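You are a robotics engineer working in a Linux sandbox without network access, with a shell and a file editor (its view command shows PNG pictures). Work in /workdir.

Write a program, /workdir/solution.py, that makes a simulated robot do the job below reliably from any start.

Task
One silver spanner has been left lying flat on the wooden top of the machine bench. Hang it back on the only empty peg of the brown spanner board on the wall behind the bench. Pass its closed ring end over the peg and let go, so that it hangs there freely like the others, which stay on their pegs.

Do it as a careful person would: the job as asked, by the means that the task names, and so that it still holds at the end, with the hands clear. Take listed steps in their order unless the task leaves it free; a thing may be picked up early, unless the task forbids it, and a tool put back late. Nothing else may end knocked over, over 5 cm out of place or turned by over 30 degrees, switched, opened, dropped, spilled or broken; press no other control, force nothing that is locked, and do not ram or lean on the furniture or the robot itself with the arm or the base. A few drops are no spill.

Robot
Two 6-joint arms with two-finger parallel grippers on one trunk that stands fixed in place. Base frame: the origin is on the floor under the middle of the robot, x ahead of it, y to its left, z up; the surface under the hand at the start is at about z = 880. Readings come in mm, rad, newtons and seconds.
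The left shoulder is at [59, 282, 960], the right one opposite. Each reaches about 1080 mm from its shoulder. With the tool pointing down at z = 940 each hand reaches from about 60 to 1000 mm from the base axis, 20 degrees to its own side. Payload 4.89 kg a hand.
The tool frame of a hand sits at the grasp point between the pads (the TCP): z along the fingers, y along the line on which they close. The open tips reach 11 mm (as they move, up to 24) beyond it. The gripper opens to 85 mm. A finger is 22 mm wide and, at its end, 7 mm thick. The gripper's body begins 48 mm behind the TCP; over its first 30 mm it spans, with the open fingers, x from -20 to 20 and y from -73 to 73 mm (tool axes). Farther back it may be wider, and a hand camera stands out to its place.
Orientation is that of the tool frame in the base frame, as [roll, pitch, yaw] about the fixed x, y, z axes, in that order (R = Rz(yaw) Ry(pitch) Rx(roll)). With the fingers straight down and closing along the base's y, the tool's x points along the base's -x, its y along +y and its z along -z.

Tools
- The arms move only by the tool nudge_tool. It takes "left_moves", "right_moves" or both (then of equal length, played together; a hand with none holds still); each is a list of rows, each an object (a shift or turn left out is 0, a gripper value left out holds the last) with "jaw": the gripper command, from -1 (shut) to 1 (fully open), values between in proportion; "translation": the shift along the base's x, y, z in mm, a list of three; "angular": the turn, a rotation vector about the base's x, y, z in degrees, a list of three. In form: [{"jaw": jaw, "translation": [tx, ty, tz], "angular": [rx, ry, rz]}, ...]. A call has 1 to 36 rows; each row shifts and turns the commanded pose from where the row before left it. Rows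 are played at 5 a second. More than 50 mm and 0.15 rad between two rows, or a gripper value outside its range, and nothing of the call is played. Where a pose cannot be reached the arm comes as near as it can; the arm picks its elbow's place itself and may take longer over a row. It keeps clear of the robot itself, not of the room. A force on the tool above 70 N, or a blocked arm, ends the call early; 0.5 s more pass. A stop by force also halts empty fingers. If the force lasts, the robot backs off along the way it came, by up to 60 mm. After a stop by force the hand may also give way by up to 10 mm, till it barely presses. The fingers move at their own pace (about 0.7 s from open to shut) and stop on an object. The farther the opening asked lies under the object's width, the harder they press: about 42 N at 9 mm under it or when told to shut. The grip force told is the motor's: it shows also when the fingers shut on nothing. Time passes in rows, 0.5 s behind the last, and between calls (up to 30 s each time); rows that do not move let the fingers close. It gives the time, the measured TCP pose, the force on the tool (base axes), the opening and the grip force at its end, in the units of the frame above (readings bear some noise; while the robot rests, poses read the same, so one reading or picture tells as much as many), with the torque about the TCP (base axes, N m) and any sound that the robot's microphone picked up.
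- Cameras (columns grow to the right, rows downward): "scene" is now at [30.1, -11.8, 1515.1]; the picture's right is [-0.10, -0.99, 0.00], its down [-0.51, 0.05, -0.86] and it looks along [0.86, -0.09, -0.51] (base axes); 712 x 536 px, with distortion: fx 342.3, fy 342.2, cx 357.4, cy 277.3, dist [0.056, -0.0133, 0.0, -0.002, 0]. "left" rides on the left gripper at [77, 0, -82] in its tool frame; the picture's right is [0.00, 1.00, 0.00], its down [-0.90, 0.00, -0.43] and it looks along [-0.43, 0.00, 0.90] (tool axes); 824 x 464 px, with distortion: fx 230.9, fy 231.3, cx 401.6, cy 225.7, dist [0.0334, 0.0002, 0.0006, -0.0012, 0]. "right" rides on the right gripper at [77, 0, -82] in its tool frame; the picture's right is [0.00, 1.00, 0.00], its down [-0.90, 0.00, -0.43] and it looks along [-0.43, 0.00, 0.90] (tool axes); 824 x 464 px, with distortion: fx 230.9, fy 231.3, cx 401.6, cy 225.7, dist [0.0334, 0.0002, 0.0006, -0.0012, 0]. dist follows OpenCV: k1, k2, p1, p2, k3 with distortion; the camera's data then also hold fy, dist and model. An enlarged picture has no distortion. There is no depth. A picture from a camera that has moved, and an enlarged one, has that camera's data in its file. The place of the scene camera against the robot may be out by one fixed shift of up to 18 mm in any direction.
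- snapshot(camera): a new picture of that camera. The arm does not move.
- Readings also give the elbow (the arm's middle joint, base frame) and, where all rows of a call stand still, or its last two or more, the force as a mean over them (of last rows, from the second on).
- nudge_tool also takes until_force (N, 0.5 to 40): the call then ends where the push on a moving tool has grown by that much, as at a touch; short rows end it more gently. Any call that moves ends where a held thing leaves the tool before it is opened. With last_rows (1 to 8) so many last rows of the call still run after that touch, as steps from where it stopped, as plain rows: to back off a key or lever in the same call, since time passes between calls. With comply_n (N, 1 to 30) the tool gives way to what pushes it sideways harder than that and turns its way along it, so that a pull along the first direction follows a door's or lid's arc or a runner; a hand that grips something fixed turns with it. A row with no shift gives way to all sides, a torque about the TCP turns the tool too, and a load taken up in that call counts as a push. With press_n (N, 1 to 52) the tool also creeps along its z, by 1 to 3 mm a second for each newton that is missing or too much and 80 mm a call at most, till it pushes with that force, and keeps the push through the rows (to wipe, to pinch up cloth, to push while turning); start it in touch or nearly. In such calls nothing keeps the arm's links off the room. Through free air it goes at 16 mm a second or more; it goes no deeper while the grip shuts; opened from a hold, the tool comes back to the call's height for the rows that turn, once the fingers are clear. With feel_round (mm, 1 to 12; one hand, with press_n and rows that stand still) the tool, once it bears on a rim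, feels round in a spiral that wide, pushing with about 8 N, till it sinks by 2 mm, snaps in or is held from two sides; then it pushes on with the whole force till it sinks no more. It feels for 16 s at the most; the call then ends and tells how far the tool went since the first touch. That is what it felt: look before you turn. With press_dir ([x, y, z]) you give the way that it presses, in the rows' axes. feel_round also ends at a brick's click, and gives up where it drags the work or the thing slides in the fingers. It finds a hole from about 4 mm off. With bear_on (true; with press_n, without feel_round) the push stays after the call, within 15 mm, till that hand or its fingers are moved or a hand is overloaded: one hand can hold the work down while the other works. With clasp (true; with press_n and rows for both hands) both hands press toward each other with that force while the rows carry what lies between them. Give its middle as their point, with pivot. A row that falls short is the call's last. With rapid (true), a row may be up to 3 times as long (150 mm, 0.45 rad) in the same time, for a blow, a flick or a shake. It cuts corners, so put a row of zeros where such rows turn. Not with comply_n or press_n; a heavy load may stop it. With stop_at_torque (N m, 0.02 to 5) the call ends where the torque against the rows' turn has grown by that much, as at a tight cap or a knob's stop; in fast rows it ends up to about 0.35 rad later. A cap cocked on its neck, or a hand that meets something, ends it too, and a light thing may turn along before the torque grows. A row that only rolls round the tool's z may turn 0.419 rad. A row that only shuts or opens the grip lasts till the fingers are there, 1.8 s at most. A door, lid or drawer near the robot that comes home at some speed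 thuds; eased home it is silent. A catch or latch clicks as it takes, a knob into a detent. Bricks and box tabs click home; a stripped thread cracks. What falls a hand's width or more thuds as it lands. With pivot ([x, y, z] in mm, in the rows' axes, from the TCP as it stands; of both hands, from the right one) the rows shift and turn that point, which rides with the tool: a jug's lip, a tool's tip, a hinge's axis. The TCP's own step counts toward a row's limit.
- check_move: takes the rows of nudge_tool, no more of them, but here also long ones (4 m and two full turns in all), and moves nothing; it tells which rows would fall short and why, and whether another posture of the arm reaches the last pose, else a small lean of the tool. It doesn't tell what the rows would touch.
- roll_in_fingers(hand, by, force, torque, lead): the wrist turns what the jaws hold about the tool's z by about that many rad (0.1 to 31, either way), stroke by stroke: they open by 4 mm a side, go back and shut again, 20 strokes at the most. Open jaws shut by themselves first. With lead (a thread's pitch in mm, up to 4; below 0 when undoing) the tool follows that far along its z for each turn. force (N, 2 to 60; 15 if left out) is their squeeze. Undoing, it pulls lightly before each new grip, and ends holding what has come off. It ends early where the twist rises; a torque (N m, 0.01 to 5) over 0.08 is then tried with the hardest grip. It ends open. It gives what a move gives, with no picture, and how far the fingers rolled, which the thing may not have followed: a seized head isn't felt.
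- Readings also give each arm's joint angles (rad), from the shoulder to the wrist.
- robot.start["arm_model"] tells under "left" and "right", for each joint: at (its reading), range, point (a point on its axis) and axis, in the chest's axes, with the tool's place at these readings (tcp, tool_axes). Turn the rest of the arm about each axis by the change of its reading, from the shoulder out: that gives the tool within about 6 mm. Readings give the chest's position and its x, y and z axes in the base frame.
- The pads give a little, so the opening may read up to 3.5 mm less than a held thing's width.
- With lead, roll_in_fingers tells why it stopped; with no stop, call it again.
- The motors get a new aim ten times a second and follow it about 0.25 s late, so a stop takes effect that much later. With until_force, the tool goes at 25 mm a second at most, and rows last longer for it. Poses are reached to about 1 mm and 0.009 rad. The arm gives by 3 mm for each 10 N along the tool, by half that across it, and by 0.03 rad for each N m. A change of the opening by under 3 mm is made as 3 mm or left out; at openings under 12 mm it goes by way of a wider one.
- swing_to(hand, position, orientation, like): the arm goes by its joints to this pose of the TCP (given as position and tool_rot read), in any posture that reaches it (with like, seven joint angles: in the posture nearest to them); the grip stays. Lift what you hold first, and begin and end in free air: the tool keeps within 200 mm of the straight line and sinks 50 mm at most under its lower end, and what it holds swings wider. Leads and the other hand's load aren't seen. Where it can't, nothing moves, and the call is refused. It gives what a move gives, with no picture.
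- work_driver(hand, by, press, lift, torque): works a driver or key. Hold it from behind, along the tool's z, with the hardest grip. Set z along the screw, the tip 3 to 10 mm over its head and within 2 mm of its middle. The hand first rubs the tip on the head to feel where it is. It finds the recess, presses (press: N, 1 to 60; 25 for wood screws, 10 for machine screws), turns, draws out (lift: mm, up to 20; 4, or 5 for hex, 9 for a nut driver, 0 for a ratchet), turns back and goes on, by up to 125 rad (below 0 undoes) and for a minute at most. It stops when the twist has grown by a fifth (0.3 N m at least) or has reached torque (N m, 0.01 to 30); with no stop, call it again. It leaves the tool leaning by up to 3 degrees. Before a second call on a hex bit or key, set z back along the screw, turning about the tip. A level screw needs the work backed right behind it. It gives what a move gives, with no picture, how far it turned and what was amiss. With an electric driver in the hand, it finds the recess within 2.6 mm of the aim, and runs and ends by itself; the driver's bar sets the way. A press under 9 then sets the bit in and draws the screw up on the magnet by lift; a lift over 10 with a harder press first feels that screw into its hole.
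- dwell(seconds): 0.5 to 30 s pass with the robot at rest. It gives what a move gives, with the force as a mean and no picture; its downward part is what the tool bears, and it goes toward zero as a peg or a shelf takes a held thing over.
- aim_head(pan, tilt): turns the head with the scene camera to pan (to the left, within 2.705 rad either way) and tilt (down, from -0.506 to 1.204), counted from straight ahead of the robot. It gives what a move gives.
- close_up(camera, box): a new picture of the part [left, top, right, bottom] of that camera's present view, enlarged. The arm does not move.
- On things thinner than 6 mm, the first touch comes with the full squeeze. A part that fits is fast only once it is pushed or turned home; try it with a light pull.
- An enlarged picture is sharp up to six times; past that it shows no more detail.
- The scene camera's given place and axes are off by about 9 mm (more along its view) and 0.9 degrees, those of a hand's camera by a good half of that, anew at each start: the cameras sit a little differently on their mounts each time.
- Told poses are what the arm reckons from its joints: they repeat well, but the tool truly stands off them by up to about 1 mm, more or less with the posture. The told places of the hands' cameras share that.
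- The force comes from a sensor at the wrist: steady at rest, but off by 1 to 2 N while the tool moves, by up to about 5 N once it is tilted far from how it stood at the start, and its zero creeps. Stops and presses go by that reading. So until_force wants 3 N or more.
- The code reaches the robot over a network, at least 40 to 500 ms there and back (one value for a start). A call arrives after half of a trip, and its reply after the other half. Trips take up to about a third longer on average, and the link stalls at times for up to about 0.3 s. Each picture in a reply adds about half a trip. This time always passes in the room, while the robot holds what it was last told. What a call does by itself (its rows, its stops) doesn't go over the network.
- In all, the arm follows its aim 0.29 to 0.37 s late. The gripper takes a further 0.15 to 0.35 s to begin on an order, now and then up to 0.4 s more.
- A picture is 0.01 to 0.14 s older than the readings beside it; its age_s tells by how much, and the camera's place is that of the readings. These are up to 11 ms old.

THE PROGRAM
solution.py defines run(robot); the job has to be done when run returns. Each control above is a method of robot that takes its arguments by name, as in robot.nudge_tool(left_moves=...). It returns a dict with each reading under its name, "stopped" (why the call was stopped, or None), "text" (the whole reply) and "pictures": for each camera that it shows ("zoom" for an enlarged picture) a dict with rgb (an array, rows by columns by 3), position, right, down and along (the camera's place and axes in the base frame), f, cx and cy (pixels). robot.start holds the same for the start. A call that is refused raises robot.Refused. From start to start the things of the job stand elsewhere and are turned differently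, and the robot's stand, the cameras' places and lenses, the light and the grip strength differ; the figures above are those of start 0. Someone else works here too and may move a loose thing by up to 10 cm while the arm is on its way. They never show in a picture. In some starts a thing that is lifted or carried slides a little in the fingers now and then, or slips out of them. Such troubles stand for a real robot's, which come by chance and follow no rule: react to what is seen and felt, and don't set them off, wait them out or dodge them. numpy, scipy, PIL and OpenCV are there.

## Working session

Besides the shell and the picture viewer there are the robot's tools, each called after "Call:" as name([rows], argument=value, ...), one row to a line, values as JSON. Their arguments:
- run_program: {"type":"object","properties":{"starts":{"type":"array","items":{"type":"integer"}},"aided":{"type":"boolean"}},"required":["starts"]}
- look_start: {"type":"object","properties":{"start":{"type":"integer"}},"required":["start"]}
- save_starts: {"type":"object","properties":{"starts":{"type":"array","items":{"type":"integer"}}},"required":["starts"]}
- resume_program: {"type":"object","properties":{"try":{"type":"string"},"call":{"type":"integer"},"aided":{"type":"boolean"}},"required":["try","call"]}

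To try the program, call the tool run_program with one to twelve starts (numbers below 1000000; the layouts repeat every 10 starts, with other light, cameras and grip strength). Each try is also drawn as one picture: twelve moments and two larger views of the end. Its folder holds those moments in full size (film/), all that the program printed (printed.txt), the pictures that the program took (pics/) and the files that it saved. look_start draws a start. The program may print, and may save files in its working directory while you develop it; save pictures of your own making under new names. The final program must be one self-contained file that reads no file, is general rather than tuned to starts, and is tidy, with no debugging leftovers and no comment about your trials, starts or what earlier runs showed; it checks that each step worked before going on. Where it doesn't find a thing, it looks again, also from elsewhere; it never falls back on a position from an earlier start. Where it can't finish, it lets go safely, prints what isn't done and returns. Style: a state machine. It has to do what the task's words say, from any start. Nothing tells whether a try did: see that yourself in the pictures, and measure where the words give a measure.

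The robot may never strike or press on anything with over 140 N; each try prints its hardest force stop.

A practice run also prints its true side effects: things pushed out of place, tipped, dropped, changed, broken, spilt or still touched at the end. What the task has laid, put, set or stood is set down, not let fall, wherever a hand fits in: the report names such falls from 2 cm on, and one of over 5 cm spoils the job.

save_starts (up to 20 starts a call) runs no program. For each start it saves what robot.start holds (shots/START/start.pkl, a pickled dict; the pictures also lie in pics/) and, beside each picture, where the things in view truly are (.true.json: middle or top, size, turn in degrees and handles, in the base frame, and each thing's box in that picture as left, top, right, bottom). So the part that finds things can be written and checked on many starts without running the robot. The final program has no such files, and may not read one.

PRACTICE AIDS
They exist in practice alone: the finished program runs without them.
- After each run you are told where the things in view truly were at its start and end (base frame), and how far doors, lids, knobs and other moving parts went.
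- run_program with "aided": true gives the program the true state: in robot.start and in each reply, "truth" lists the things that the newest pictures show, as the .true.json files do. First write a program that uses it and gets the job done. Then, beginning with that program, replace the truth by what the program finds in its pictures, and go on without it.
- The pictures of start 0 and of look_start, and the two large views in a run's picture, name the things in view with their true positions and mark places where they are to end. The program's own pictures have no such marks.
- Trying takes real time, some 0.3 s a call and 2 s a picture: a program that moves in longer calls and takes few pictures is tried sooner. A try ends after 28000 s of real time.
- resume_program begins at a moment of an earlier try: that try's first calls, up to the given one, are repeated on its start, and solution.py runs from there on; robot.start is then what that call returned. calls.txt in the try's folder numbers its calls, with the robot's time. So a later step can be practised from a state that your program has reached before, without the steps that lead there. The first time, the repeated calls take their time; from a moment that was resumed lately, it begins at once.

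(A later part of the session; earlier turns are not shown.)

```bash
cd /workdir && wc -l main.py && sed -n 1,420p main.py
```

```text
1195 main.py
"""Hang the loose spanner on the empty peg of the spanner board.

Lengths are in mm and poses are 4 x 4 matrices in the robot's base frame, unless named otherwise.

Bench frame:   origin on the floor under the middle of the board's face, x into the wall, z up.
Spanner frame: origin in the middle of the ring, x from the jaw toward the ring, z through the ring
               and away from the viewer.
"""
import collections
import itertools

import cv2
import numpy as np
from scipy import ndimage
from scipy.spatial.transform import Rotation

# ------------------------------------------------------------------ the workplace, in the bench frame

BENCH_TOP = 880.0
BOARD_HALF_WIDTH, BOARD_BOTTOM, BOARD_TOP = 350.0, 1200.0, 1580.0
PEG_ROOTS = np.array([[0.0, y, 1539.5] for y in np.linspace(295, -300, 8)])
PEG_AXIS = np.array([-np.cos(np.radians(10)), 0.0, np.sin(np.radians(10))])    # from root to tip
PEG_LENGTH, PEG_RADIUS = 50.0, 2.5
HANG_DEPTH = 27.0                                   # how far from the peg's tip the ring is left

# What is bolted in place: boxes (x0, x1, y0, y1, z0, z1) and rods (end, end, radius).
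MACHINE_BOXES = np.array([
    (-588, -308, -120, 80, 880, 915),               # press: foot
    (-574, -420, -96, 56, 880, 925),                # press: work ring
    (-578, -548, -140, 100, 880, 891),              # press: front bolts
    (-348, -318, -140, 100, 880, 891),              # press: rear bolts
    (-398, -303, -55, 15, 880, 1220),               # press: column
    (-533, -388, -65, 25, 1120, 1222),              # press: head
    (-478, -428, -80, -62, 1145, 1195),             # press: lever boss
    (-515, -481, -38, -2, 1050, 1305),              # press: ram
    (-558, -340, -655, -345, 880, 1086),            # bath
    (-576, -340, -670, -330, 880, 945),             # bath: controls and bolts
    (-550, -521, -565, -435, 880, 1128),            # bath: handle
    (-560, -190, -1300, -748, 880, 1250),           # oven
    (-640, 0, 342, 620, 880, 1620),                 # drill press
    (0, 100, -3000, 3000, 0, 3000),                 # wall and board
    (-70, 100, -3000, 3000, 1595, 1720),            # cable duct
    (-300, 100, -3000, 3000, 1740, 3000),           # shelf
], float)
MACHINE_RODS = [
    ((-453, -83, 1170), (-453, -63, 1170), 16),     # press: lever hub
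    ((-453, -88, 1170), (-383, -88, 1326), 8),      # press: lever
    ((-383, -88, 1326), (-320, -88, 1475), 15),     # press: lever grip
]
# Where loose things stand or hang; the hand enters these only after a close look.
CROWDED_BOXES = np.array([
    (-715, 0, -3000, 3000, 0, 975),                 # on the bench
    (-320, -150, -780, -580, 880, 1060),            # behind the bath
    (-52, 0, -350, 350, 1200, 1580),                # on the board
], float)
# Middles of the patches that are searched for the spanner, and open places to set it down on.
SEARCH_SPOTS = np.array([(-540, -210, 880), (-200, -220, 880), (-200, 120, 880), (-200, -520, 880),
                         (-640, -560, 880), (-560, 170, 880), (-450, -500, 1086)], float)
OPEN_SPOTS = np.array([(-200, -240, 880), (-650, -300, 880), (-200, -400, 880), (-650, -20, 880)], float)
ROBOT_BOXES = np.array([(-150, 120, -230, 230, 0, 1060), (-120, 100, -100, 100, 0, 1620)], float)

# ------------------------------------------------------------------ the spanner and the hand

RING_OUTER, RING_INNER, HALF_THICK = 12.9, 7.8, 3.5
SHANK_HALF_WIDTH = 6.2
SPANNER_MIDDLE = np.array([-83.0, 0.0, 0.0])
FINGERTIP = 24.2                                    # beyond the TCP, when nearly shut
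FULL_OPENING = 85.0
HOVER = 125.0                                       # fingertips this far over a grasp clear the bench
UP = np.array([0.0, 0.0, 1.0])


class Setback(Exception):
    """A step did not work out."""


# ------------------------------------------------------------------ geometry

def unit(v):
    return v / np.linalg.norm(v, axis=-1, keepdims=True)


def pose(position=(0, 0, 0), turn=(0, 0, 0)):
    """Poses from positions and rotation vectors in degrees."""
    position, turn = np.broadcast_arrays(np.asarray(position, float), np.asarray(turn, float))
    out = np.zeros(position.shape[:-1] + (4, 4))
    matrices = Rotation.from_rotvec(np.radians(turn).reshape(-1, 3)).as_matrix()
    out[..., :3, :3] = matrices.reshape(position.shape + (3,))
    out[..., :3, 3], out[..., 3, 3] = position, 1
    return out


def pose_from_axes(position, x, z):
    """The pose with this z axis whose x axis is as near to x as it can be."""
    z = unit(np.asarray(z, float))
    y = unit(np.cross(z, x))
    out = np.eye(4)
    out[:3] = np.column_stack([np.cross(y, z), y, z, position])
    return out


def place(frame, points):
    """Points given in a frame (or in each of many frames), in the frame's parent."""
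    points = np.asarray(points, float)
    origin = frame[..., :3, 3] if points.ndim == 1 else frame[..., None, :3, 3]
    return points @ np.swapaxes(frame[..., :3, :3], -1, -2) + origin


def shifted(frame, shift):
    return pose(shift) @ frame


def difference(a, b):
    """Shift and rotation vector (rad) that take pose a to pose b."""
    turn = b[..., :3, :3] @ np.swapaxes(a[..., :3, :3], -1, -2)
    return b[..., :3, 3] - a[..., :3, 3], Rotation.from_matrix(turn).as_rotvec()


def box_distance(points, boxes):
    """Signed distance of each point to the nearest box."""
    nearest = np.full(points.shape[:-1], np.inf)
    for box in boxes:
        x, y, z = (np.maximum(box[2 * i] - points[..., i], points[..., i] - box[2 * i + 1]) for i in range(3))
        outside = np.sqrt(np.maximum(x, 0) ** 2 + np.maximum(y, 0) ** 2 + np.maximum(z, 0) ** 2)
        nearest = np.minimum(nearest, outside + np.minimum(np.maximum(np.maximum(x, y), z), 0))
    return nearest


def machine_distance(points):
    """Distance of points in the bench frame to the nearest fixed machine."""
    nearest = box_distance(points, MACHINE_BOXES)
    for a, b, radius in MACHINE_RODS:
        a, along = np.array(a, float), np.subtract(b, a, dtype=float)
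        share = np.clip((points - a) @ along / (along @ along), 0, 1)
        nearest = np.minimum(nearest, np.linalg.norm(points - a - share[..., None] * along, axis=-1) - radius)
    return nearest


def climb(score, start, spread, rounds=12, samples=160):
    """Maximise a score that takes many parameter rows at once (cross-entropy method)."""
    random = np.random.default_rng(0)
    best = mean = np.asarray(start, float)
    spread = np.asarray(spread, float)
    cover = np.eye(len(best))
    for _ in range(rounds):
        trials = mean + spread * random.multivariate_normal(np.zeros(len(best)), cover, samples)
        trials[0] = best
        elite = trials[np.argsort(score(trials))[-samples // 8:]]
        steps = (elite - mean) / np.maximum(spread, 1e-9)
        cover = 0.3 * cover + 0.7 * steps.T @ steps / len(elite)
        best, mean = elite[-1], elite.mean(axis=0)
    return best


# ------------------------------------------------------------------ pictures

class View:
    """A picture with its camera, corrected by the camera's mount error if that is known."""

    def __init__(self, picture, mount=np.eye(4), finger_line=np.inf):
        self.rgb = picture["rgb"]
        self.pose = pose_from_axes(picture["position"], picture["right"], picture["along"]) @ mount
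        self.origin = self.pose[:3, 3]
        self.focal = np.array([picture["f"], picture.get("fy", picture["f"])])
        self.centre = np.array([picture["cx"], picture["cy"]]) - 0.5
        self.dist = np.array(picture.get("dist", np.zeros(5)), float)
        self.finger_line = finger_line              # below this slope the fingers hide the scene
        self.edge_fields = {}

    def project(self, points):
        """Pixels of points, and whether the picture shows them."""
        local = (points - self.origin) @ self.pose[:3, :3]
        depth = np.maximum(local[..., 2], 1e-3)
        x, y = np.clip(local[..., 0] / depth, -3, 3), np.clip(local[..., 1] / depth, -3, 3)
        k1, k2, p1, p2, k3 = self.dist
        r2 = x * x + y * y
        gain = 1 + r2 * (k1 + r2 * (k2 + r2 * k3))
        u = (x * gain + 2 * p1 * x * y + p2 * (r2 + 2 * x * x)) * self.focal[0] + self.centre[0]
        v = (y * gain + p1 * (r2 + 2 * y * y) + 2 * p2 * x * y) * self.focal[1] + self.centre[1]
        rows, columns = self.rgb.shape[:2]
        seen = ((local[..., 2] > 1) & (r2 < 4) & (y < self.finger_line)
                & (u > 1) & (u < columns - 2) & (v > 1) & (v < rows - 2))
        return np.stack([u, v], axis=-1), seen

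    def rays(self, pixels):
        """Unit directions, in the camera's own axes, through pixels."""
        flat = (np.asarray(pixels, float).reshape(-1, 1, 2) - self.centre) / self.focal
        flat = cv2.undistortPoints(flat, np.eye(3), self.dist)[:, 0]
        return unit(np.column_stack([flat, np.ones(len(flat))]))

    def sample(self, image, points):
        """An image's values where points appear (zero where they don't), and where they do."""
        pixels, seen = self.project(points)
        flat = np.where(seen[..., None], pixels, -9).reshape(-1, 2).astype(np.float32)
        count = len(flat)
        sheet = np.pad(flat, ((0, -count % 1024), (0, 0))).reshape(-1, 1024, 2)
        values = cv2.remap(image, sheet, None, cv2.INTER_LINEAR).reshape(sheet.size // 2, -1)[:count]
        return values.reshape(seen.shape + image.shape[2:]), seen

    def box_round(self, points):
        """The box to enlarge so that these points are in the picture."""
        pixels = self.project(np.reshape(points, (-1, 3)))[0]
        size = np.array(self.rgb.shape[1::-1])
        low, high = np.clip(pixels.min(axis=0), 0, size), np.clip(pixels.max(axis=0), 0, size)
        span = size * np.clip(((high - low) / size).max(), 0.2, 1)
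        corner = np.clip((low + high - span) / 2, 0, size - span)
        return [int(value) for value in (*corner, *(corner + span))]

    def pixel_size(self, point):
        return (point - self.origin) @ self.pose[:3, 2] / self.focal[0]

    def warmth(self, blur=1.0):
        """Log ratio of red to blue: high on wood, board and red paint, low on pale and grey things."""
        rgb = cv2.GaussianBlur(self.rgb.astype(np.float32), (0, 0), blur) + 6
        return np.log(rgb[..., 0] / rgb[..., 2])

    def edges(self, points, tangents, blur=0):
        """How clearly (-1 to 1) an edge runs through each point along its tangent, and which are seen."""
        if 0 not in self.edge_fields:
            self.edge_fields[0] = edge_field(self.rgb)
        if blur not in self.edge_fields:
            self.edge_fields[blur] = cv2.GaussianBlur(self.edge_fields[0], (0, 0), blur)
        field, seen = self.sample(self.edge_fields[blur], points)
        step = self.project(points + tangents)[0] - self.project(points)[0]
        du, dv = step[..., 0], step[..., 1]
        response = field[..., 0] * (dv * dv - du * du) - field[..., 1] * 2 * du * dv
        return response / (du * du + dv * dv + 1e-9), seen


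def edge_field(rgb):
    """Sharp colour edges as doubled-angle vectors whose length saturates toward 1."""
    image = np.log(cv2.GaussianBlur(rgb.astype(np.float32), (0, 0), 0.9) + 20)
    image -= cv2.GaussianBlur(image, (0, 0), 4)
    gx, gy = (cv2.Sobel(image, cv2.CV_32F, dx, 1 - dx) / 8 for dx in (1, 0))
    strength = np.sqrt((gx * gx + gy * gy).mean(axis=2))
    scale = 1 / (strength * (strength + 0.03) + 1e-9)
    return np.dstack([(gx * gx - gy * gy).mean(axis=2) * scale, (2 * gx * gy).mean(axis=2) * scale])


class Outline:
    """The sharp edges of a thing, in named parts; each part has rows of a point and its tangent."""

    def __init__(self, two_faced=False, **parts):
        self.two_faced = two_faced                  # the edges are those of whichever face a camera sees
        self.points, self.tangents = np.hsplit(np.vstack(list(parts.values())), 2)
        names = np.repeat(list(parts), [len(rows) for rows in parts.values()])
        self.parts = {name: names == name for name in parts}

    def response(self, view, frames, blur):
        """The edge response at each point for each frame, and how far the view counts there (0 to 1)."""
        weight = 1.0
        if self.two_faced:
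            facing = (unit(frames[..., :3, 3] - view.origin) * frames[..., :3, 2]).sum(axis=-1, keepdims=True)
            frames = np.where(facing[..., None] < 0, frames @ HALF_ROLL, frames)
            weight = np.clip(5 * abs(facing) - 0.5, 0, 1)       # seen edge-on, any line would fit
        tangents = self.tangents @ np.swapaxes(frames[..., :3, :3], -1, -2)
        response, seen = view.edges(place(frames, self.points), tangents, blur)
        return response * weight, seen * weight

    def score(self, views, frames, slack=0.0):
        """The mean edge response for each frame, if edges may be off by about a slack."""
        middle = np.mean(np.reshape(frames[..., :3, 3], (-1, 3)), axis=0)
        blurs = [round(2 * min(slack / abs(view.pixel_size(middle)), 20)) / 2 for view in views]
        return np.mean([self.response(view, frames, blur)[0].mean(axis=-1) for view, blur in zip(views, blurs)], axis=0)

    def best(self, views, frames, slack):
        return frames[np.argmax(self.score(views, frames, slack))]

    def fit(self, views, guess, spread, pivot):
        """Refine a pose by shifts (mm) and turns about the pivot (degrees) of about the given spread."""
        def frames(rows):
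            return guess @ pose(pivot) @ pose(rows[..., :3], rows[..., 3:]) @ pose(-np.asarray(pivot))

        def score(rows):
            unlikely = ((rows / np.maximum(spread, 1e-9))[:, 3:] ** 2).sum(axis=1)
            return self.score(views, frames(rows), 0.45 * share * max(spread[:2])) - 0.0005 * unlikely

        best, spread = np.zeros(6), np.array(spread, float)
        for share in (1, 0.45, 0.2):
            best = climb(score, best, spread * np.repeat([share, share ** 0.5], 3), rounds=10)
        return frames(best)

    def clarity(self, views, frame):
        """The mean edge response of each part, as far as it is in the pictures."""
        response, seen = np.sum([self.response(view, frame, 0) for view in views], axis=0)
        return {name: response[part].sum() / max(seen[part].sum(), part.sum() / 2) for name, part in self.parts.items()}


def line(a, b, count):
    points = np.linspace(a, b, count)
    return np.hstack([points, np.tile(unit(points[-1] - points[0]), (count, 1))])


def twin_lines(*lines):
    """Lines and their mirror images across the plane y = 0."""
    rows = np.vstack([line(*one) for one in lines])
    return np.vstack([rows, rows * (1, -1, 1, 1, -1, 1)])


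def circle(radius, z, count):
    angles = np.linspace(0, 2 * np.pi, count, endpoint=False)
    cos, sin, zero = np.cos(angles), np.sin(angles), np.zeros(count)
    return np.column_stack([radius * cos, radius * sin, zero + z, -sin, cos, zero])


def grid(*axes):
    """All combinations of the values, one to a row."""
    return np.array(list(itertools.product(*axes)), float)


HALF_ROLL = pose(turn=(180, 0, 0))
OPEN_PADS = Outline(                                # in the tool frame
    sides=twin_lines(((11, 49.25, -24), (11, 49.25, 5), 24), ((11, 44.1, -24), (11, 44.1, 5), 24),
                     ((-10.75, 42.6, -24), (-10.75, 42.6, 5), 24)),
    ends=twin_lines(((-5, 42.6, 11.15), (5, 42.6, 11.15), 8), ((11, 45, 8.05), (11, 48.5, 8.05), 6),
                    ((11, 44.7, -26), (11, 48.2, -26), 6), ((6.95, 44.7, -26), (6.95, 48.2, -26), 6)))
SPANNER = Outline(
    two_faced=True,
    ring=np.vstack([circle(RING_OUTER, -HALF_THICK, 36), circle(RING_INNER, -HALF_THICK, 28)]),
    shank=twin_lines(((-17, 4.7, -2.5), (-146, 4.7, -2.5), 26), ((-19, 6.2, -1), (-144, 6.2, -1), 14)),
    label=twin_lines(((-59.6, 1, -2.5), (-59.6, 3.5, -2.5), 3), ((-80, 1, -2.5), (-80, 3.5, -2.5), 3)),
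    jaw=twin_lines(((-152, 12.4, -2), (-177, 12.4, -2), 8), ((-164, 8.3, -2), (-177, 8.3, -2), 5),
                   ((-161, 1, -2.5), (-161, 7, -2.5), 3), ((-148.5, 8, -2), (-148.5, 11, -2), 2)))


# ------------------------------------------------------------------ finding the board and its pegs

def board_outline(margin, count):
    """Points round the board's outline, a margin outside it, in the bench frame; one row a side."""
    half, low, high = BOARD_HALF_WIDTH + margin, BOARD_BOTTOM - margin, BOARD_TOP + margin
    corners = np.array([(0, -half, low), (0, half, low), (0, half, high), (0, -half, high)])
    share = np.linspace(0.06, 0.94, count)[:, None]
    return np.stack([a + share * (b - a) for a, b in zip(corners, np.roll(corners, -1, axis=0))])


def board_contrast(view, brown, frames, margin, count):
    """For each frame and side of the board: brown just inside the outline, and not outside (0 to 1)."""
    (inner, seen_in), (outer, seen_out) = (
        view.sample(brown, place(frames, board_outline(m, count).reshape(-1, 3))) for m in (-margin, margin))
    return ((inner - outer) * (seen_in & seen_out)).reshape(-1, 4, count).mean(axis=2)


def brown_mask(view):
    """How brown each pixel is (0 to 1); the gaps that hung tools leave in brown areas are filled."""
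    rgb = cv2.GaussianBlur(view.rgb.astype(np.float32), (0, 0), 0.7)
    warm, chroma = view.warmth(0.7) > 0.55, rgb[..., 0] - rgb[..., 2]
    brown = np.clip(chroma / np.maximum(cv2.dilate(chroma * warm, np.ones((7, 7))), 45), 0, 1)
    brown *= cv2.dilate(warm.astype(np.uint8), np.ones((5, 5)))
    return np.maximum(brown, ndimage.binary_erosion(ndimage.binary_fill_holes(brown > 0.5), iterations=2))


def board_score(contrast):
    """One of the upright sides may be hidden, so the weaker one counts little."""
    bottom, left, top, right = np.moveaxis(contrast, -1, 0)
    return bottom + top + np.maximum(left, right) + 0.25 * np.minimum(left, right)


def fit_board(view, guess, spread, margins):
    """Refine a bench frame on the board's outline; returns it and the contrast of each side.

    The fit may also raise and tilt the board a little, which stands for the camera's own errors.
    """
    brown, spread = brown_mask(view), np.array(spread, float)
    middle = pose((0, 0, (BOARD_BOTTOM + BOARD_TOP) / 2))

    def frames(rows):
        return guess @ middle @ pose(rows[..., :3], rows[..., 3:]) @ np.linalg.inv(middle)

    def score(rows):
        unlikely = ((rows / spread)[:, 2:5] ** 2).sum(axis=1)
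        return board_score(board_contrast(view, soft, frames(rows), margin, 30)) - 0.01 * unlikely

    best = np.zeros(6)
    for margin in margins:
        soft = cv2.GaussianBlur(brown, (0, 0), max(0.7, 0.8 * margin / view.pixel_size(place(guess @ middle, UP))))
        best = climb(score, best, spread * margin / margins[0], rounds=15)
    return frames(best * (1, 1, 0, 0, 0, 1)), board_contrast(view, brown, frames(best)[None], 3 * margins[-1], 30)[0]


def find_board(view):
    """A rough bench frame from a picture of the head's camera, or None."""
    ranges, bearings = grid(np.arange(650, 1500, 30), np.radians(np.arange(-80, 80, 1.5))).T
    origins = np.column_stack([ranges * np.cos(bearings), ranges * np.sin(bearings), 0 * ranges])
    brown, guesses = cv2.GaussianBlur(brown_mask(view), (0, 0), 4), []
    for heading in range(-72, 73, 8):
        frames = pose(origins, (0, 0, heading))
        scores = board_score(board_contrast(view, brown, frames, 25, 9))
        guesses.append((scores.max(), frames[np.argmax(scores)]))
    guesses.sort(key=lambda guess: -guess[0])
    fits = [fit_board(view, guess, (25, 25, 12, 0.7, 0.7, 4), (12, 6, 2.5)) for _, guess in guesses[:6]]
    frame, (bottom, left, top, right) = max(fits, key=lambda fit: board_score(fit[1]))
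    return frame if min(bottom, top, max(left, right)) > 0.35 else None


def hung_evidence(view, bench):
    """For each peg, how clearly the two edges of a shank run down below it (nan if out of sight)."""
    drop = np.linspace(25, 115, 30)
    aside, half_width = np.hsplit(grid(np.arange(-9, 9.1, 0.5), np.arange(4, 10, 0.5)), 2)
    evidence = []
    for root in PEG_ROOTS:
        ring = root + (PEG_LENGTH - HANG_DEPTH) * PEG_AXIS
        sides = []
        for sign in (-1, 1):
            offsets = np.stack(np.broadcast_arrays(0.0, aside + sign * half_width, -drop), axis=-1)
            response, seen = view.edges(place(bench, ring + offsets), UP)
            sides.append(response.mean(axis=1) if seen.mean() > 0.9 else np.nan)
        evidence.append(np.max(np.minimum(*sides)))
    return np.array(evidence)


def find_peg_tip(view, expected, within):
    """The direction in which the peg's pale end face is seen, near where it is expected."""
    size = view.pixel_size(expected)
    blue = np.log(view.rgb[..., 2].astype(np.float32) + 20)
    radius = PEG_RADIUS / size
    blobs = cv2.GaussianBlur(blue, (0, 0), 0.55 * radius) - cv2.GaussianBlur(blue, (0, 0), 1.1 * radius)
    rows, columns = np.indices(blue.shape)
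    u, v = view.project(expected)[0]
    blobs[np.hypot(columns - u, rows - v) > within / size] = -1
    row, column = np.unravel_index(np.argmax(blobs), blobs.shape)
```

```bash
cd /workdir && sed -n 420,830p main.py
```

```text
    row, column = np.unravel_index(np.argmax(blobs), blobs.shape)
    if blobs[row, column] < 0.15:
        raise Setback("the peg's tip is not to be seen")
    near = np.hypot(columns - column, rows - row) < 1.6 * radius
    face = near & (blue > (blue[row, column] + np.percentile(blue[near], 25)) / 2)
    return view.pose[:3, :3] @ view.rays([columns[face].mean(), rows[face].mean()])[0]


def meet(origins, directions):
    """The point nearest to several rays, and its greatest distance from them."""
    across = [np.eye(3) - np.outer(d, d) for d in directions]
    point = np.linalg.solve(sum(across), sum(a @ o for a, o in zip(across, origins)))
    return point, max(np.linalg.norm(a @ (point - o)) for a, o in zip(across, origins))


# ------------------------------------------------------------------ finding the spanner

def is_spanner(parts):
    return parts["ring"] > 0.2 and parts["shank"] > 0.2 and parts["ring"] + parts["shank"] > 0.55


def find_bars(view, spot, count=7):
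    """The ends of the clearest straight edges of about a shank's length, as seen on the spot's level."""
    along, aside = np.arange(-330, 330, 5), np.arange(-330, 330)
    plane = grid(along, aside, [HALF_THICK]).reshape(len(along), len(aside), 3)
    peaks = []
    for frame in pose(spot, np.outer(np.arange(0, 180, 2), UP)):
        points = place(frame, plane)
        response = ndimage.uniform_filter1d(view.edges(points, frame[:3, 0], 0.5)[0], 22, axis=0, mode="constant")
        score = response - np.maximum(np.roll(response, 29, axis=0), np.roll(response, -29, axis=0)).clip(0)
        found = (score > 0.25) & (score == ndimage.maximum_filter(score, 25))
        peaks += [(value, point, frame[:3, 0]) for value, point in zip(score[found], points[found])]
    bars = []
    for _, middle, direction in sorted(peaks, key=lambda peak: -peak[0]):
        if len(bars) < count and all(np.linalg.norm(middle - ends.mean(axis=0)) > 35 for ends in bars):
            bars.append(middle + np.outer((-55, 55), direction))
    return bars


def lift_bar(ends, view, others):
    """Where along its lines of sight a bar may be: on the level, or where the other views have an edge too."""
    heights = grid(*[np.arange(-2.5, 170, 2.5)] * 2)
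    rays = view.origin - ends
    bars = ends + heights[..., None] * rays / rays[:, 2:]
    points = np.linspace(bars[:, 0], bars[:, 1], 16, axis=1)
    tangents = unit(bars[:, 1:] - bars[:, :1])
    score = np.mean([other.edges(points, tangents, 1)[0].mean(axis=1) for other in others], axis=0)
    score -= 0.0003 * heights.min(axis=1)
    lifted = [ends]
    while len(lifted) < 4 and score.max() > 0.2:
        lifted.append(bars[np.argmax(score)])
        score[abs(heights - heights[np.argmax(score)]).max(axis=1) < 10] = 0
    return lifted


def detect_spanner(views, spot):
    """Search views of a spot for the spanner, however it lies; returns its pose or None."""
    slide, turn, roll = grid(np.arange(-39, 40, 3), (0, 180), np.arange(0, 180, 30)).T
    about_bar = pose(np.outer(slide, (1, 0, 0)), np.outer(turn, UP)) @ pose(turn=np.outer(roll, (1, 0, 0)))
    about_bar = np.concatenate([shifted(about_bar, (0, aside, 0)) for aside in (-5, 0, 5)]) @ pose(-SPANNER_MIDDLE)
    guesses = []
    for view in views:
        for ends in find_bars(view, spot):
            for a, b in lift_bar(ends, view, [other for other in views if other is not view]):
                bar = pose_from_axes((a + b) / 2, b - a, np.cross(b - a, np.cross(b - a, UP)))
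                guesses.append(SPANNER.best(views, bar @ about_bar, 1.5))
    guesses.sort(key=lambda guess: -SPANNER.score(views, guess, 1.5))
    fits = [SPANNER.fit(views, guess, (3, 3, 3, 12, 2.5, 1.5), SPANNER_MIDDLE) for guess in guesses[:6]]
    for spanner in sorted(fits, key=lambda fit: -SPANNER.score(views, fit))[:1]:
        if is_spanner(SPANNER.clarity(views, spanner)):
            return spanner
    return None


class Clutter:
    """The loose things round a spot: the space that looks pale, not like wood or paint, in every view."""

    CELL, REACH, HEIGHT = 2.0, 170, 110

    def __init__(self, views, spot, wood_warmth, spanner=None):
        steps = np.arange(-self.REACH, self.REACH, self.CELL)
        self.corner = np.array([spot[0] - self.REACH, spot[1] - self.REACH, spot[2] + self.CELL])
        cells = self.corner + np.stack(np.meshgrid(steps + self.REACH, steps + self.REACH,
                                                   np.arange(0, self.HEIGHT, self.CELL), indexing="ij"), axis=-1)
        filled, witnessed = np.ones(cells.shape[:3], bool), np.zeros(cells.shape[:3], bool)
        for view in views:
            pale = ndimage.binary_opening(view.warmth(1.2) < wood_warmth - 0.42, iterations=2)
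            pale, seen = view.sample(fill_small_holes(pale, 45 / view.pixel_size(spot)).astype(np.float32), cells)
            filled &= (pale > 0.5) | ~seen
            witnessed |= seen
        filled[:, :, 0] &= witnessed[:, :, 0]
        if spanner is not None:
            local = place(np.linalg.inv(spanner), cells[:, :, 0])
            outline = np.array([(-150, 0, -9, 9, -99, 99), (-16, 16, -16, 16, -99, 99), (-183, -146, -15, 15, -99, 99)])
            filled[:, :, 0] &= box_distance(local, outline) > 0
        self.filled = filled = np.logical_and.accumulate(filled, axis=2)
        filled[0, 0, 0] = True
        self.field = ndimage.distance_transform_edt(~filled, sampling=self.CELL) - self.CELL / 2

    def distance(self, points):
        index = np.moveaxis((points - self.corner) / self.CELL, -1, 0)
        index[2] = np.maximum(index[2], 0)
        return ndimage.map_coordinates(self.field, index, order=1, cval=np.inf)


def fill_small_holes(mask, width):
    holes, _ = ndimage.label(ndimage.binary_fill_holes(mask) & ~mask)
    return mask | ((holes > 0) & (np.bincount(holes.ravel())[holes] < width ** 2))


# ------------------------------------------------------------------ the arm

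def hand_spheres(opening):
    """Spheres (x, y, z, radius) in the tool frame that cover the hand."""
    half = opening / 2
    finger = [(x, half + y, z, 1) for x in (-10, 0, 10) for y in (1, 6.5) for z in (FINGERTIP - 1, 15, -12)]
    finger += [(x, half + 13, z, 1) for x in (-7, 7) for z in (14, 4, -6, -16)]
    finger += [(x, half + 7.5, z, 7) for x in (-13, 13) for z in (-22, -35, -48)]
    finger += [(x, y, z, 7.5) for x in (-7, 7) for y, z in np.linspace((half + 27, -28), (62, -75), 6)]
    body = [(0, 0, -68, 22), (0, 0, -100, 42), (0, 0, -130, 41), (0, 0, -160, 41),
            (80, 0, -102, 22), (52, 0, -118, 12), (-42, 0, -97, 21), (-42, 0, -117, 21)]
    finger = np.array(finger, float)
    return np.vstack([finger, finger * (1, -1, 1, 1), body])


def spanner_spheres(held):
    """Spheres in the tool frame that cover a held spanner."""
    centres = place(held, np.linspace((0, 0, 0), (-167, 0, 0), 8))
    return np.column_stack([centres, np.full(len(centres), 15)])


class Kinematics:
    """One arm's forward and inverse kinematics, for many rows of joint angles at once."""

    JOINTS = [0, 1, 3, 4, 5, 6]                     # the readings hold one joint that never moves

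    def __init__(self, start, side):
        model = start["arm_model"][side]
        chest = np.eye(4)
        chest[:3] = np.column_stack([*start["chest axes"], start["chest position"]])
        self.rest = np.array(model["at"])[self.JOINTS]
        self.points = place(chest, np.array(model["point"])[self.JOINTS])
        self.axes = unit(np.array(model["axis"])[self.JOINTS] @ chest[:3, :3].T)
        self.rest_tool = chest @ pose_from_axes(model["tcp"], model["tool_axes"][0], model["tool_axes"][2])
        self.limits = np.array(model["range"])[self.JOINTS] + (0.025, -0.025)
        self.limits[2, 0] = 0.2                     # keep off the stretched elbow
        self.limits[4] = np.sort(np.sign(self.rest[4]) * np.array([0.35, np.pi - 0.35]))    # and the flat wrist
        self.link_spheres = self.cover_links()

    def cover_links(self):
        """For each link between shoulder and flange, spheres that cover it in the rest posture."""
        _, shoulder, elbow, wrist1, wrist2, flange = self.points
        inward = unit(wrist2 - wrist1)
        inner_elbow = elbow + inward * ((shoulder - elbow) @ inward)
        back = -self.rest_tool[:3, 2]
        wrist3 = flange + back * ((wrist2 - flange) @ back)

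        def chain(a, b, radius, count):
            return np.column_stack([np.linspace(a, b, count), np.full(count, radius)])

        return {1: np.vstack([chain((shoulder + inner_elbow) / 2, inner_elbow, 62, 4),
                              chain(inner_elbow + 20 * inward, elbow, 66, 4)]),
                2: np.vstack([chain(elbow, wrist1, 50, 9), chain(wrist1 - 25 * inward, wrist1 + 40 * inward, 46, 3)]),
                3: chain(wrist2 - 25 * unit(wrist3 - wrist2), wrist3, 45, 5),
                4: chain(wrist3 + 25 * back, flange - 20 * back, 42, 7)}

    def links(self, joints):
        """How each link is moved from its rest posture."""
        moved, out = np.eye(4), []
        for i, (point, axis) in enumerate(zip(self.points, self.axes)):
            moved = moved @ pose(point, np.degrees(joints[..., i, None] - self.rest[i]) * axis) @ pose(-point)
            out.append(moved)
        return out

    def tool(self, joints):
        return self.links(joints)[-1] @ self.rest_tool

    def spheres(self, joints, on_tool):
        """Centres and radii of the spheres of the links and of those on the tool, and each one's link."""
        links = self.links(joints)
        groups = [(links[i], spheres, i) for i, spheres in self.link_spheres.items()]
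        groups.append((links[-1] @ self.rest_tool, on_tool, 5))
        return (np.concatenate([place(frame, spheres[:, :3]) for frame, spheres, _ in groups], axis=-2),
                np.concatenate([spheres[:, 3] for _, spheres, _ in groups]),
                np.concatenate([np.full(len(spheres), i) for _, spheres, i in groups]))

    def solve(self, tools):
        """Joint angles for tool poses, with elbow and wrist as in the rest posture, and which are in reach."""
        joints = np.tile(self.rest, (len(tools), 1))
        for _ in range(60):
            links = self.links(joints)
            now = links[-1] @ self.rest_tool
            miss = np.hstack([tools[:, :3, 3] - now[:, :3, 3], 250 * (tools[:, :3, 2] - now[:, :3, 2])])
            columns = []
            for link, point, axis in zip(links[:5], self.points, self.axes):
                axis = link[:, :3, :3] @ axis
                columns.append(np.hstack([np.cross(axis, now[:, :3, 3] - place(link, point)),
                                          250 * np.cross(axis, now[:, :3, 2])]))
            rows = np.stack(columns, axis=1)
            step = np.linalg.solve(rows @ rows.swapaxes(1, 2) + 100 * np.eye(5), rows @ miss[..., None])[..., 0]
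            step *= 0.2 / np.maximum(abs(step).max(axis=1, keepdims=True), 0.2)
            joints[:, :5] = np.clip(joints[:, :5] + step, *self.limits[:5].T)
        roll = (difference(now, tools)[1] * (links[-1][:, :3, :3] @ self.axes[5])).sum(axis=1)
        joints[:, 5] = (joints[:, 5] + roll + np.pi) % (2 * np.pi) - np.pi
        rolls_there = (joints[:, 5] > self.limits[5, 0]) & (joints[:, 5] < self.limits[5, 1])
        return joints, (np.linalg.norm(miss, axis=1) < 0.5) & rolls_there


class Arm:
    """One arm with its hand and camera: looks, and moves that keep clear of the workplace."""

    def __init__(self, robot, side, bench):
        self.robot, self.side, self.bench = robot, side, bench
        self.kinematics = Kinematics(robot.start, side)
        self.read(robot.start)
        self.told_camera = np.linalg.inv(self.tool) @ View(robot.start["pictures"][side]).pose
        self.mount = np.eye(4)
        self.held = None                            # the spanner's pose in the tool frame, while gripped
        self.margin = 50.0                          # room to keep in passing; less once the bench is measured
        other = Kinematics(robot.start, "left" if side == "right" else "right")
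        self.other_arm = other.spheres(other.rest, np.array([(0, 0, 0, 60), (0, 0, -90, 100.0)]))[:2]

    def read(self, reply):
        self.tool = pose(reply[f"{self.side}_position"],
                         Rotation.from_euler("xyz", reply[f"{self.side}_tool_rot"]).as_rotvec(degrees=True))
        self.joints = np.array(reply[f"{self.side}_joint angles"])[Kinematics.JOINTS]
        self.opening = reply[f"{self.side}_grip_width"]

    # --- the camera

    @property
    def camera(self):
        """The camera's pose in the tool frame."""
        return self.told_camera @ self.mount

    def view(self, picture):
        tip = place(np.linalg.inv(self.camera), (14, 0, FINGERTIP))
        return View(picture, self.mount, tip[1] / tip[2])

    def snapshot(self):
        return self.view(self.robot.snapshot(camera=self.side)["pictures"][self.side])

    def close_up(self, points):
        """An enlarged view that takes in these points."""
        whole = View(self.robot.start["pictures"][self.side])
        whole.pose = self.tool @ self.camera
        whole.origin = whole.pose[:3, 3]
        return self.view(self.robot.close_up(camera=self.side, box=whole.box_round(points))["pictures"]["zoom"])

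    def gaze_poses(self, eye, target, tops):
        """Tool poses that show the target from the eye above the fingers; one for each way up of the picture."""
        poses = [pose_from_axes(eye, top, target - eye) for top in tops]
        return np.array(poses) @ pose(turn=(0, 8, 0)) @ pose(-self.camera[:3, 3])

    # --- room to move

    def clearance(self, joints, crowded=True, opening=None):
        """The least room between the arm, with what it holds, and everything else."""
        on_tool = hand_spheres(self.opening if opening is None else opening)
        if self.held is not None and crowded:
            on_tool = np.vstack([on_tool, spanner_spheres(self.held)])
        centres, radii, link = self.kinematics.spheres(joints, on_tool)
        on_bench = place(np.linalg.inv(self.bench), centres)
        room = machine_distance(on_bench)
        if crowded:
            room = np.minimum(room, box_distance(on_bench, CROWDED_BOXES))
        room[..., link > 1] = np.minimum(room, box_distance(centres, ROBOT_BOXES))[..., link > 1]
        least = (room - radii).min(axis=-1)
        bulky = (link > 2) & (radii > 10)
        others = [self.other_arm, (centres[..., link == 1, :], radii[link == 1])]
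        for other_centres, other_radii in others:
            gaps = np.linalg.norm(centres[..., bulky, None, :] - other_centres[..., None, :, :], axis=-1)
            least = np.minimum(least, (gaps - radii[bulky, None] - other_radii).min(axis=(-1, -2)))
        return least

    def passable(self, a, b, ends, end_room):
        """Whether the straight joint paths from rows a to rows b keep their margin, less near tight ends."""
        a, b = np.broadcast_arrays(np.atleast_2d(a), np.atleast_2d(b))
        path = np.linspace(a, b, int(abs(b - a)[:, :5].max() / 0.04) + 12, axis=1)
        from_ends = np.linalg.norm(self.kinematics.tool(path)[..., None, :3, 3] - ends, axis=-1)
        wanted = np.minimum(self.margin, (end_room - 3 + 0.12 * from_ends).min(axis=-1))
        return (self.clearance(path) >= wanted).all(axis=1)

    def route(self, goal):
        """Joint waypoints from here to the goal."""
        both = np.array([self.joints, goal])
        ends = (self.kinematics.tool(both)[:, :3, 3], self.clearance(both))
        if self.passable(self.joints, goal, *ends)[0]:
            return [goal]
        random = np.random.default_rng(0)
        for scatter in (0.1, 0.2, 0.35, 0.5, 0.7):
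            vias = self.joints + random.random((120, 1)) * (goal - self.joints) + random.normal(0, scatter, (120, 6))
            vias = np.clip(vias, *self.kinematics.limits.T)
            vias = vias[self.clearance(vias) >= self.margin]
            vias = vias[np.argsort(np.linalg.norm(vias[:, None] - both, axis=-1).sum(axis=1))][:40]
            if len(vias):
                first, last = self.passable(self.joints, vias, *ends), self.passable(vias, goal, *ends)
                if (first & last).any():
                    return [vias[first & last][0], goal]
                for a, b in itertools.product(vias[first][:4], vias[last][:4]):
                    if self.passable(a, b, *ends)[0]:
                        return [a, b, goal]
        raise Setback("there is no clear way for the arm")

    # --- moves

    def play(self, rows, **stops):
        """Play rows and let the arm settle; tells whether a touch ended them early."""
        reply = self.robot.nudge_tool(**{f"{self.side}_moves": rows + [{}, {}]}, **stops)
        self.read(reply)
        if self.held is not None and not self.grips_shank():
            self.held = None
            raise Setback("the spanner has slipped out of the fingers")
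        if reply["stopped"] and not stops:
            raise Setback(f"the arm was stopped: {reply['stopped']}")
        return bool(reply["stopped"])

    def follow(self, path, step, **stops):
        """Follow a dense path of poses, at most a step a row, easing in and out."""
        shift, turn = difference(path[:-1], path[1:])
        effort = np.maximum(np.linalg.norm(shift, axis=1) / step, np.linalg.norm(turn, axis=1) / 0.11)
        done = np.r_[0, np.cumsum(effort)]
        count = int(done[-1]) + 3
        pace = np.minimum(np.minimum(np.arange(count) + 1, count - np.arange(count)), 3)
        marks = np.searchsorted(done, done[-1] * np.cumsum(pace) / pace.sum()).clip(0, len(path) - 1)
        marks[-1] = len(path) - 1
        for chunk in np.array_split(marks, (count + 33) // 34):
            poses = np.concatenate([[self.tool], path[chunk]])
            rows = [{"translation": shift.tolist(), "angular": np.degrees(turn).tolist()}
                    for shift, turn in zip(*difference(poses[:-1], poses[1:]))]
            if self.play(rows, **stops):
                return True
        return False

    def straight(self, goal, step=20.0, **stops):
        """Move the tool in a straight line; tells whether a touch ended the move early."""
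        shift, turn = difference(self.tool, goal)
        share = np.linspace(0, 1, 400)[:, None]
        path = pose(turn=share * np.degrees(turn)) @ self.tool
        path[:, :3, 3] = self.tool[:3, 3] + share * shift
        return self.follow(path, step, **stops)

    def settle_at(self, goal, **stops):
        """Move to a nearby pose as exactly as the arm can."""
        for _ in range(3):
            shift, turn = difference(self.tool, goal)
            if np.linalg.norm(shift) < 0.6 and np.linalg.norm(turn) < 0.007:
                return
            if self.straight(goal, 8.0, **stops):
                raise Setback("the hand met something")
        if np.linalg.norm(difference(self.tool, goal)[0]) > 3:
            raise Setback("the hand does not get where it should")

    def travel(self, goal):
        """Go to these joint angles on a clear route."""
        for waypoint in self.route(goal):
            self.follow(self.kinematics.tool(np.linspace(self.joints, waypoint, 600)), 32.0)
            if abs(self.joints - waypoint).max() > 0.15:
                raise Setback("the arm did not reach its waypoint")

    def travel_to_any(self, tools, room=None):
        """Go to the nearest of these tool poses that is in reach and clear; tells whether there is one."""
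        joints, in_reach = self.kinematics.solve(tools)
        joints = joints[in_reach & (self.clearance(joints) >= (self.margin if room is None else room))]
        if len(joints):
            self.travel(joints[np.argmin(np.linalg.norm((joints - self.joints) * (2, 2, 2, 1, 1, 1), axis=1))])
        return len(joints) > 0

    def look(self, eye, target, tops=None):
        """Bring the camera to the eye, looking at the target; tells whether it could."""
        if tops is None:
            around = pose_from_axes(eye, (0.3, 0.9, 0.3), target - eye)
            tops = (around @ pose(turn=np.outer(np.arange(0, 360, 20), UP)))[:, :3, 0]
        return self.travel_to_any(self.gaze_poses(eye, target, tops))

    # --- the fingers

    def set_opening(self, opening, rows=1):
        """Move the fingers to an opening, spread over so many rows."""
        self.held = None
        widths = np.linspace(self.opening, opening, rows + 1)[1:]
        self.play([{"jaw": float(np.clip(2 * width / FULL_OPENING - 1, -1, 1))} for width in widths] + [{}, {}])

    def grips_shank(self):
        return abs(self.opening - 2 * SHANK_HALF_WIDTH) < 3.5


# ------------------------------------------------------------------ planning the grasp and the hanging

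Grasp = collections.namedtuple("Grasp", "held opening hangs")


def plan_hanging(arm, peg_tip, helds):
    """For each way of holding the spanner, the tool pose that has its ring well on the peg, or None."""
    tilts = np.array(list(itertools.product((0, -6, 6, -10, 10, -14, 14), (0, -5, 5), (0, -4, 4, -8, 8, -12, 12, -16, 16))))
    upright = pose_from_axes(np.zeros(3), UP, (1, 0, 0))
    ring = place(np.linalg.inv(arm.bench), peg_tip) - HANG_DEPTH * PEG_AXIS
    spanners = arm.bench @ pose(ring, tilts * (0, 0, 1)) @ pose(turn=tilts * (1, 1, 0)) @ upright
    plans = []
    for held in helds:
        tools = spanners @ np.linalg.inv(held)
        joints, in_reach = arm.kinematics.solve(shifted(tools, 3 * UP))
        usable = in_reach & (arm.clearance(joints, crowded=False, opening=2 * SHANK_HALF_WIDTH) > 8)
        cost = abs(tilts) @ (1, 2, 1) + 80 * np.maximum(0.38 - joints[:, 2], 0)
        plans.append(tools[np.argmin(np.where(usable, cost, np.inf))] if usable.any() else None)
    return plans


def ring_in_sight(arm, held):
    """Whether the hand's camera sees a spanner held this way as far as the middle of its ring and beyond."""
    ends = place(np.linalg.inv(arm.camera) @ held, [(6, 0, 0), (-22, 0, 0)])
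```

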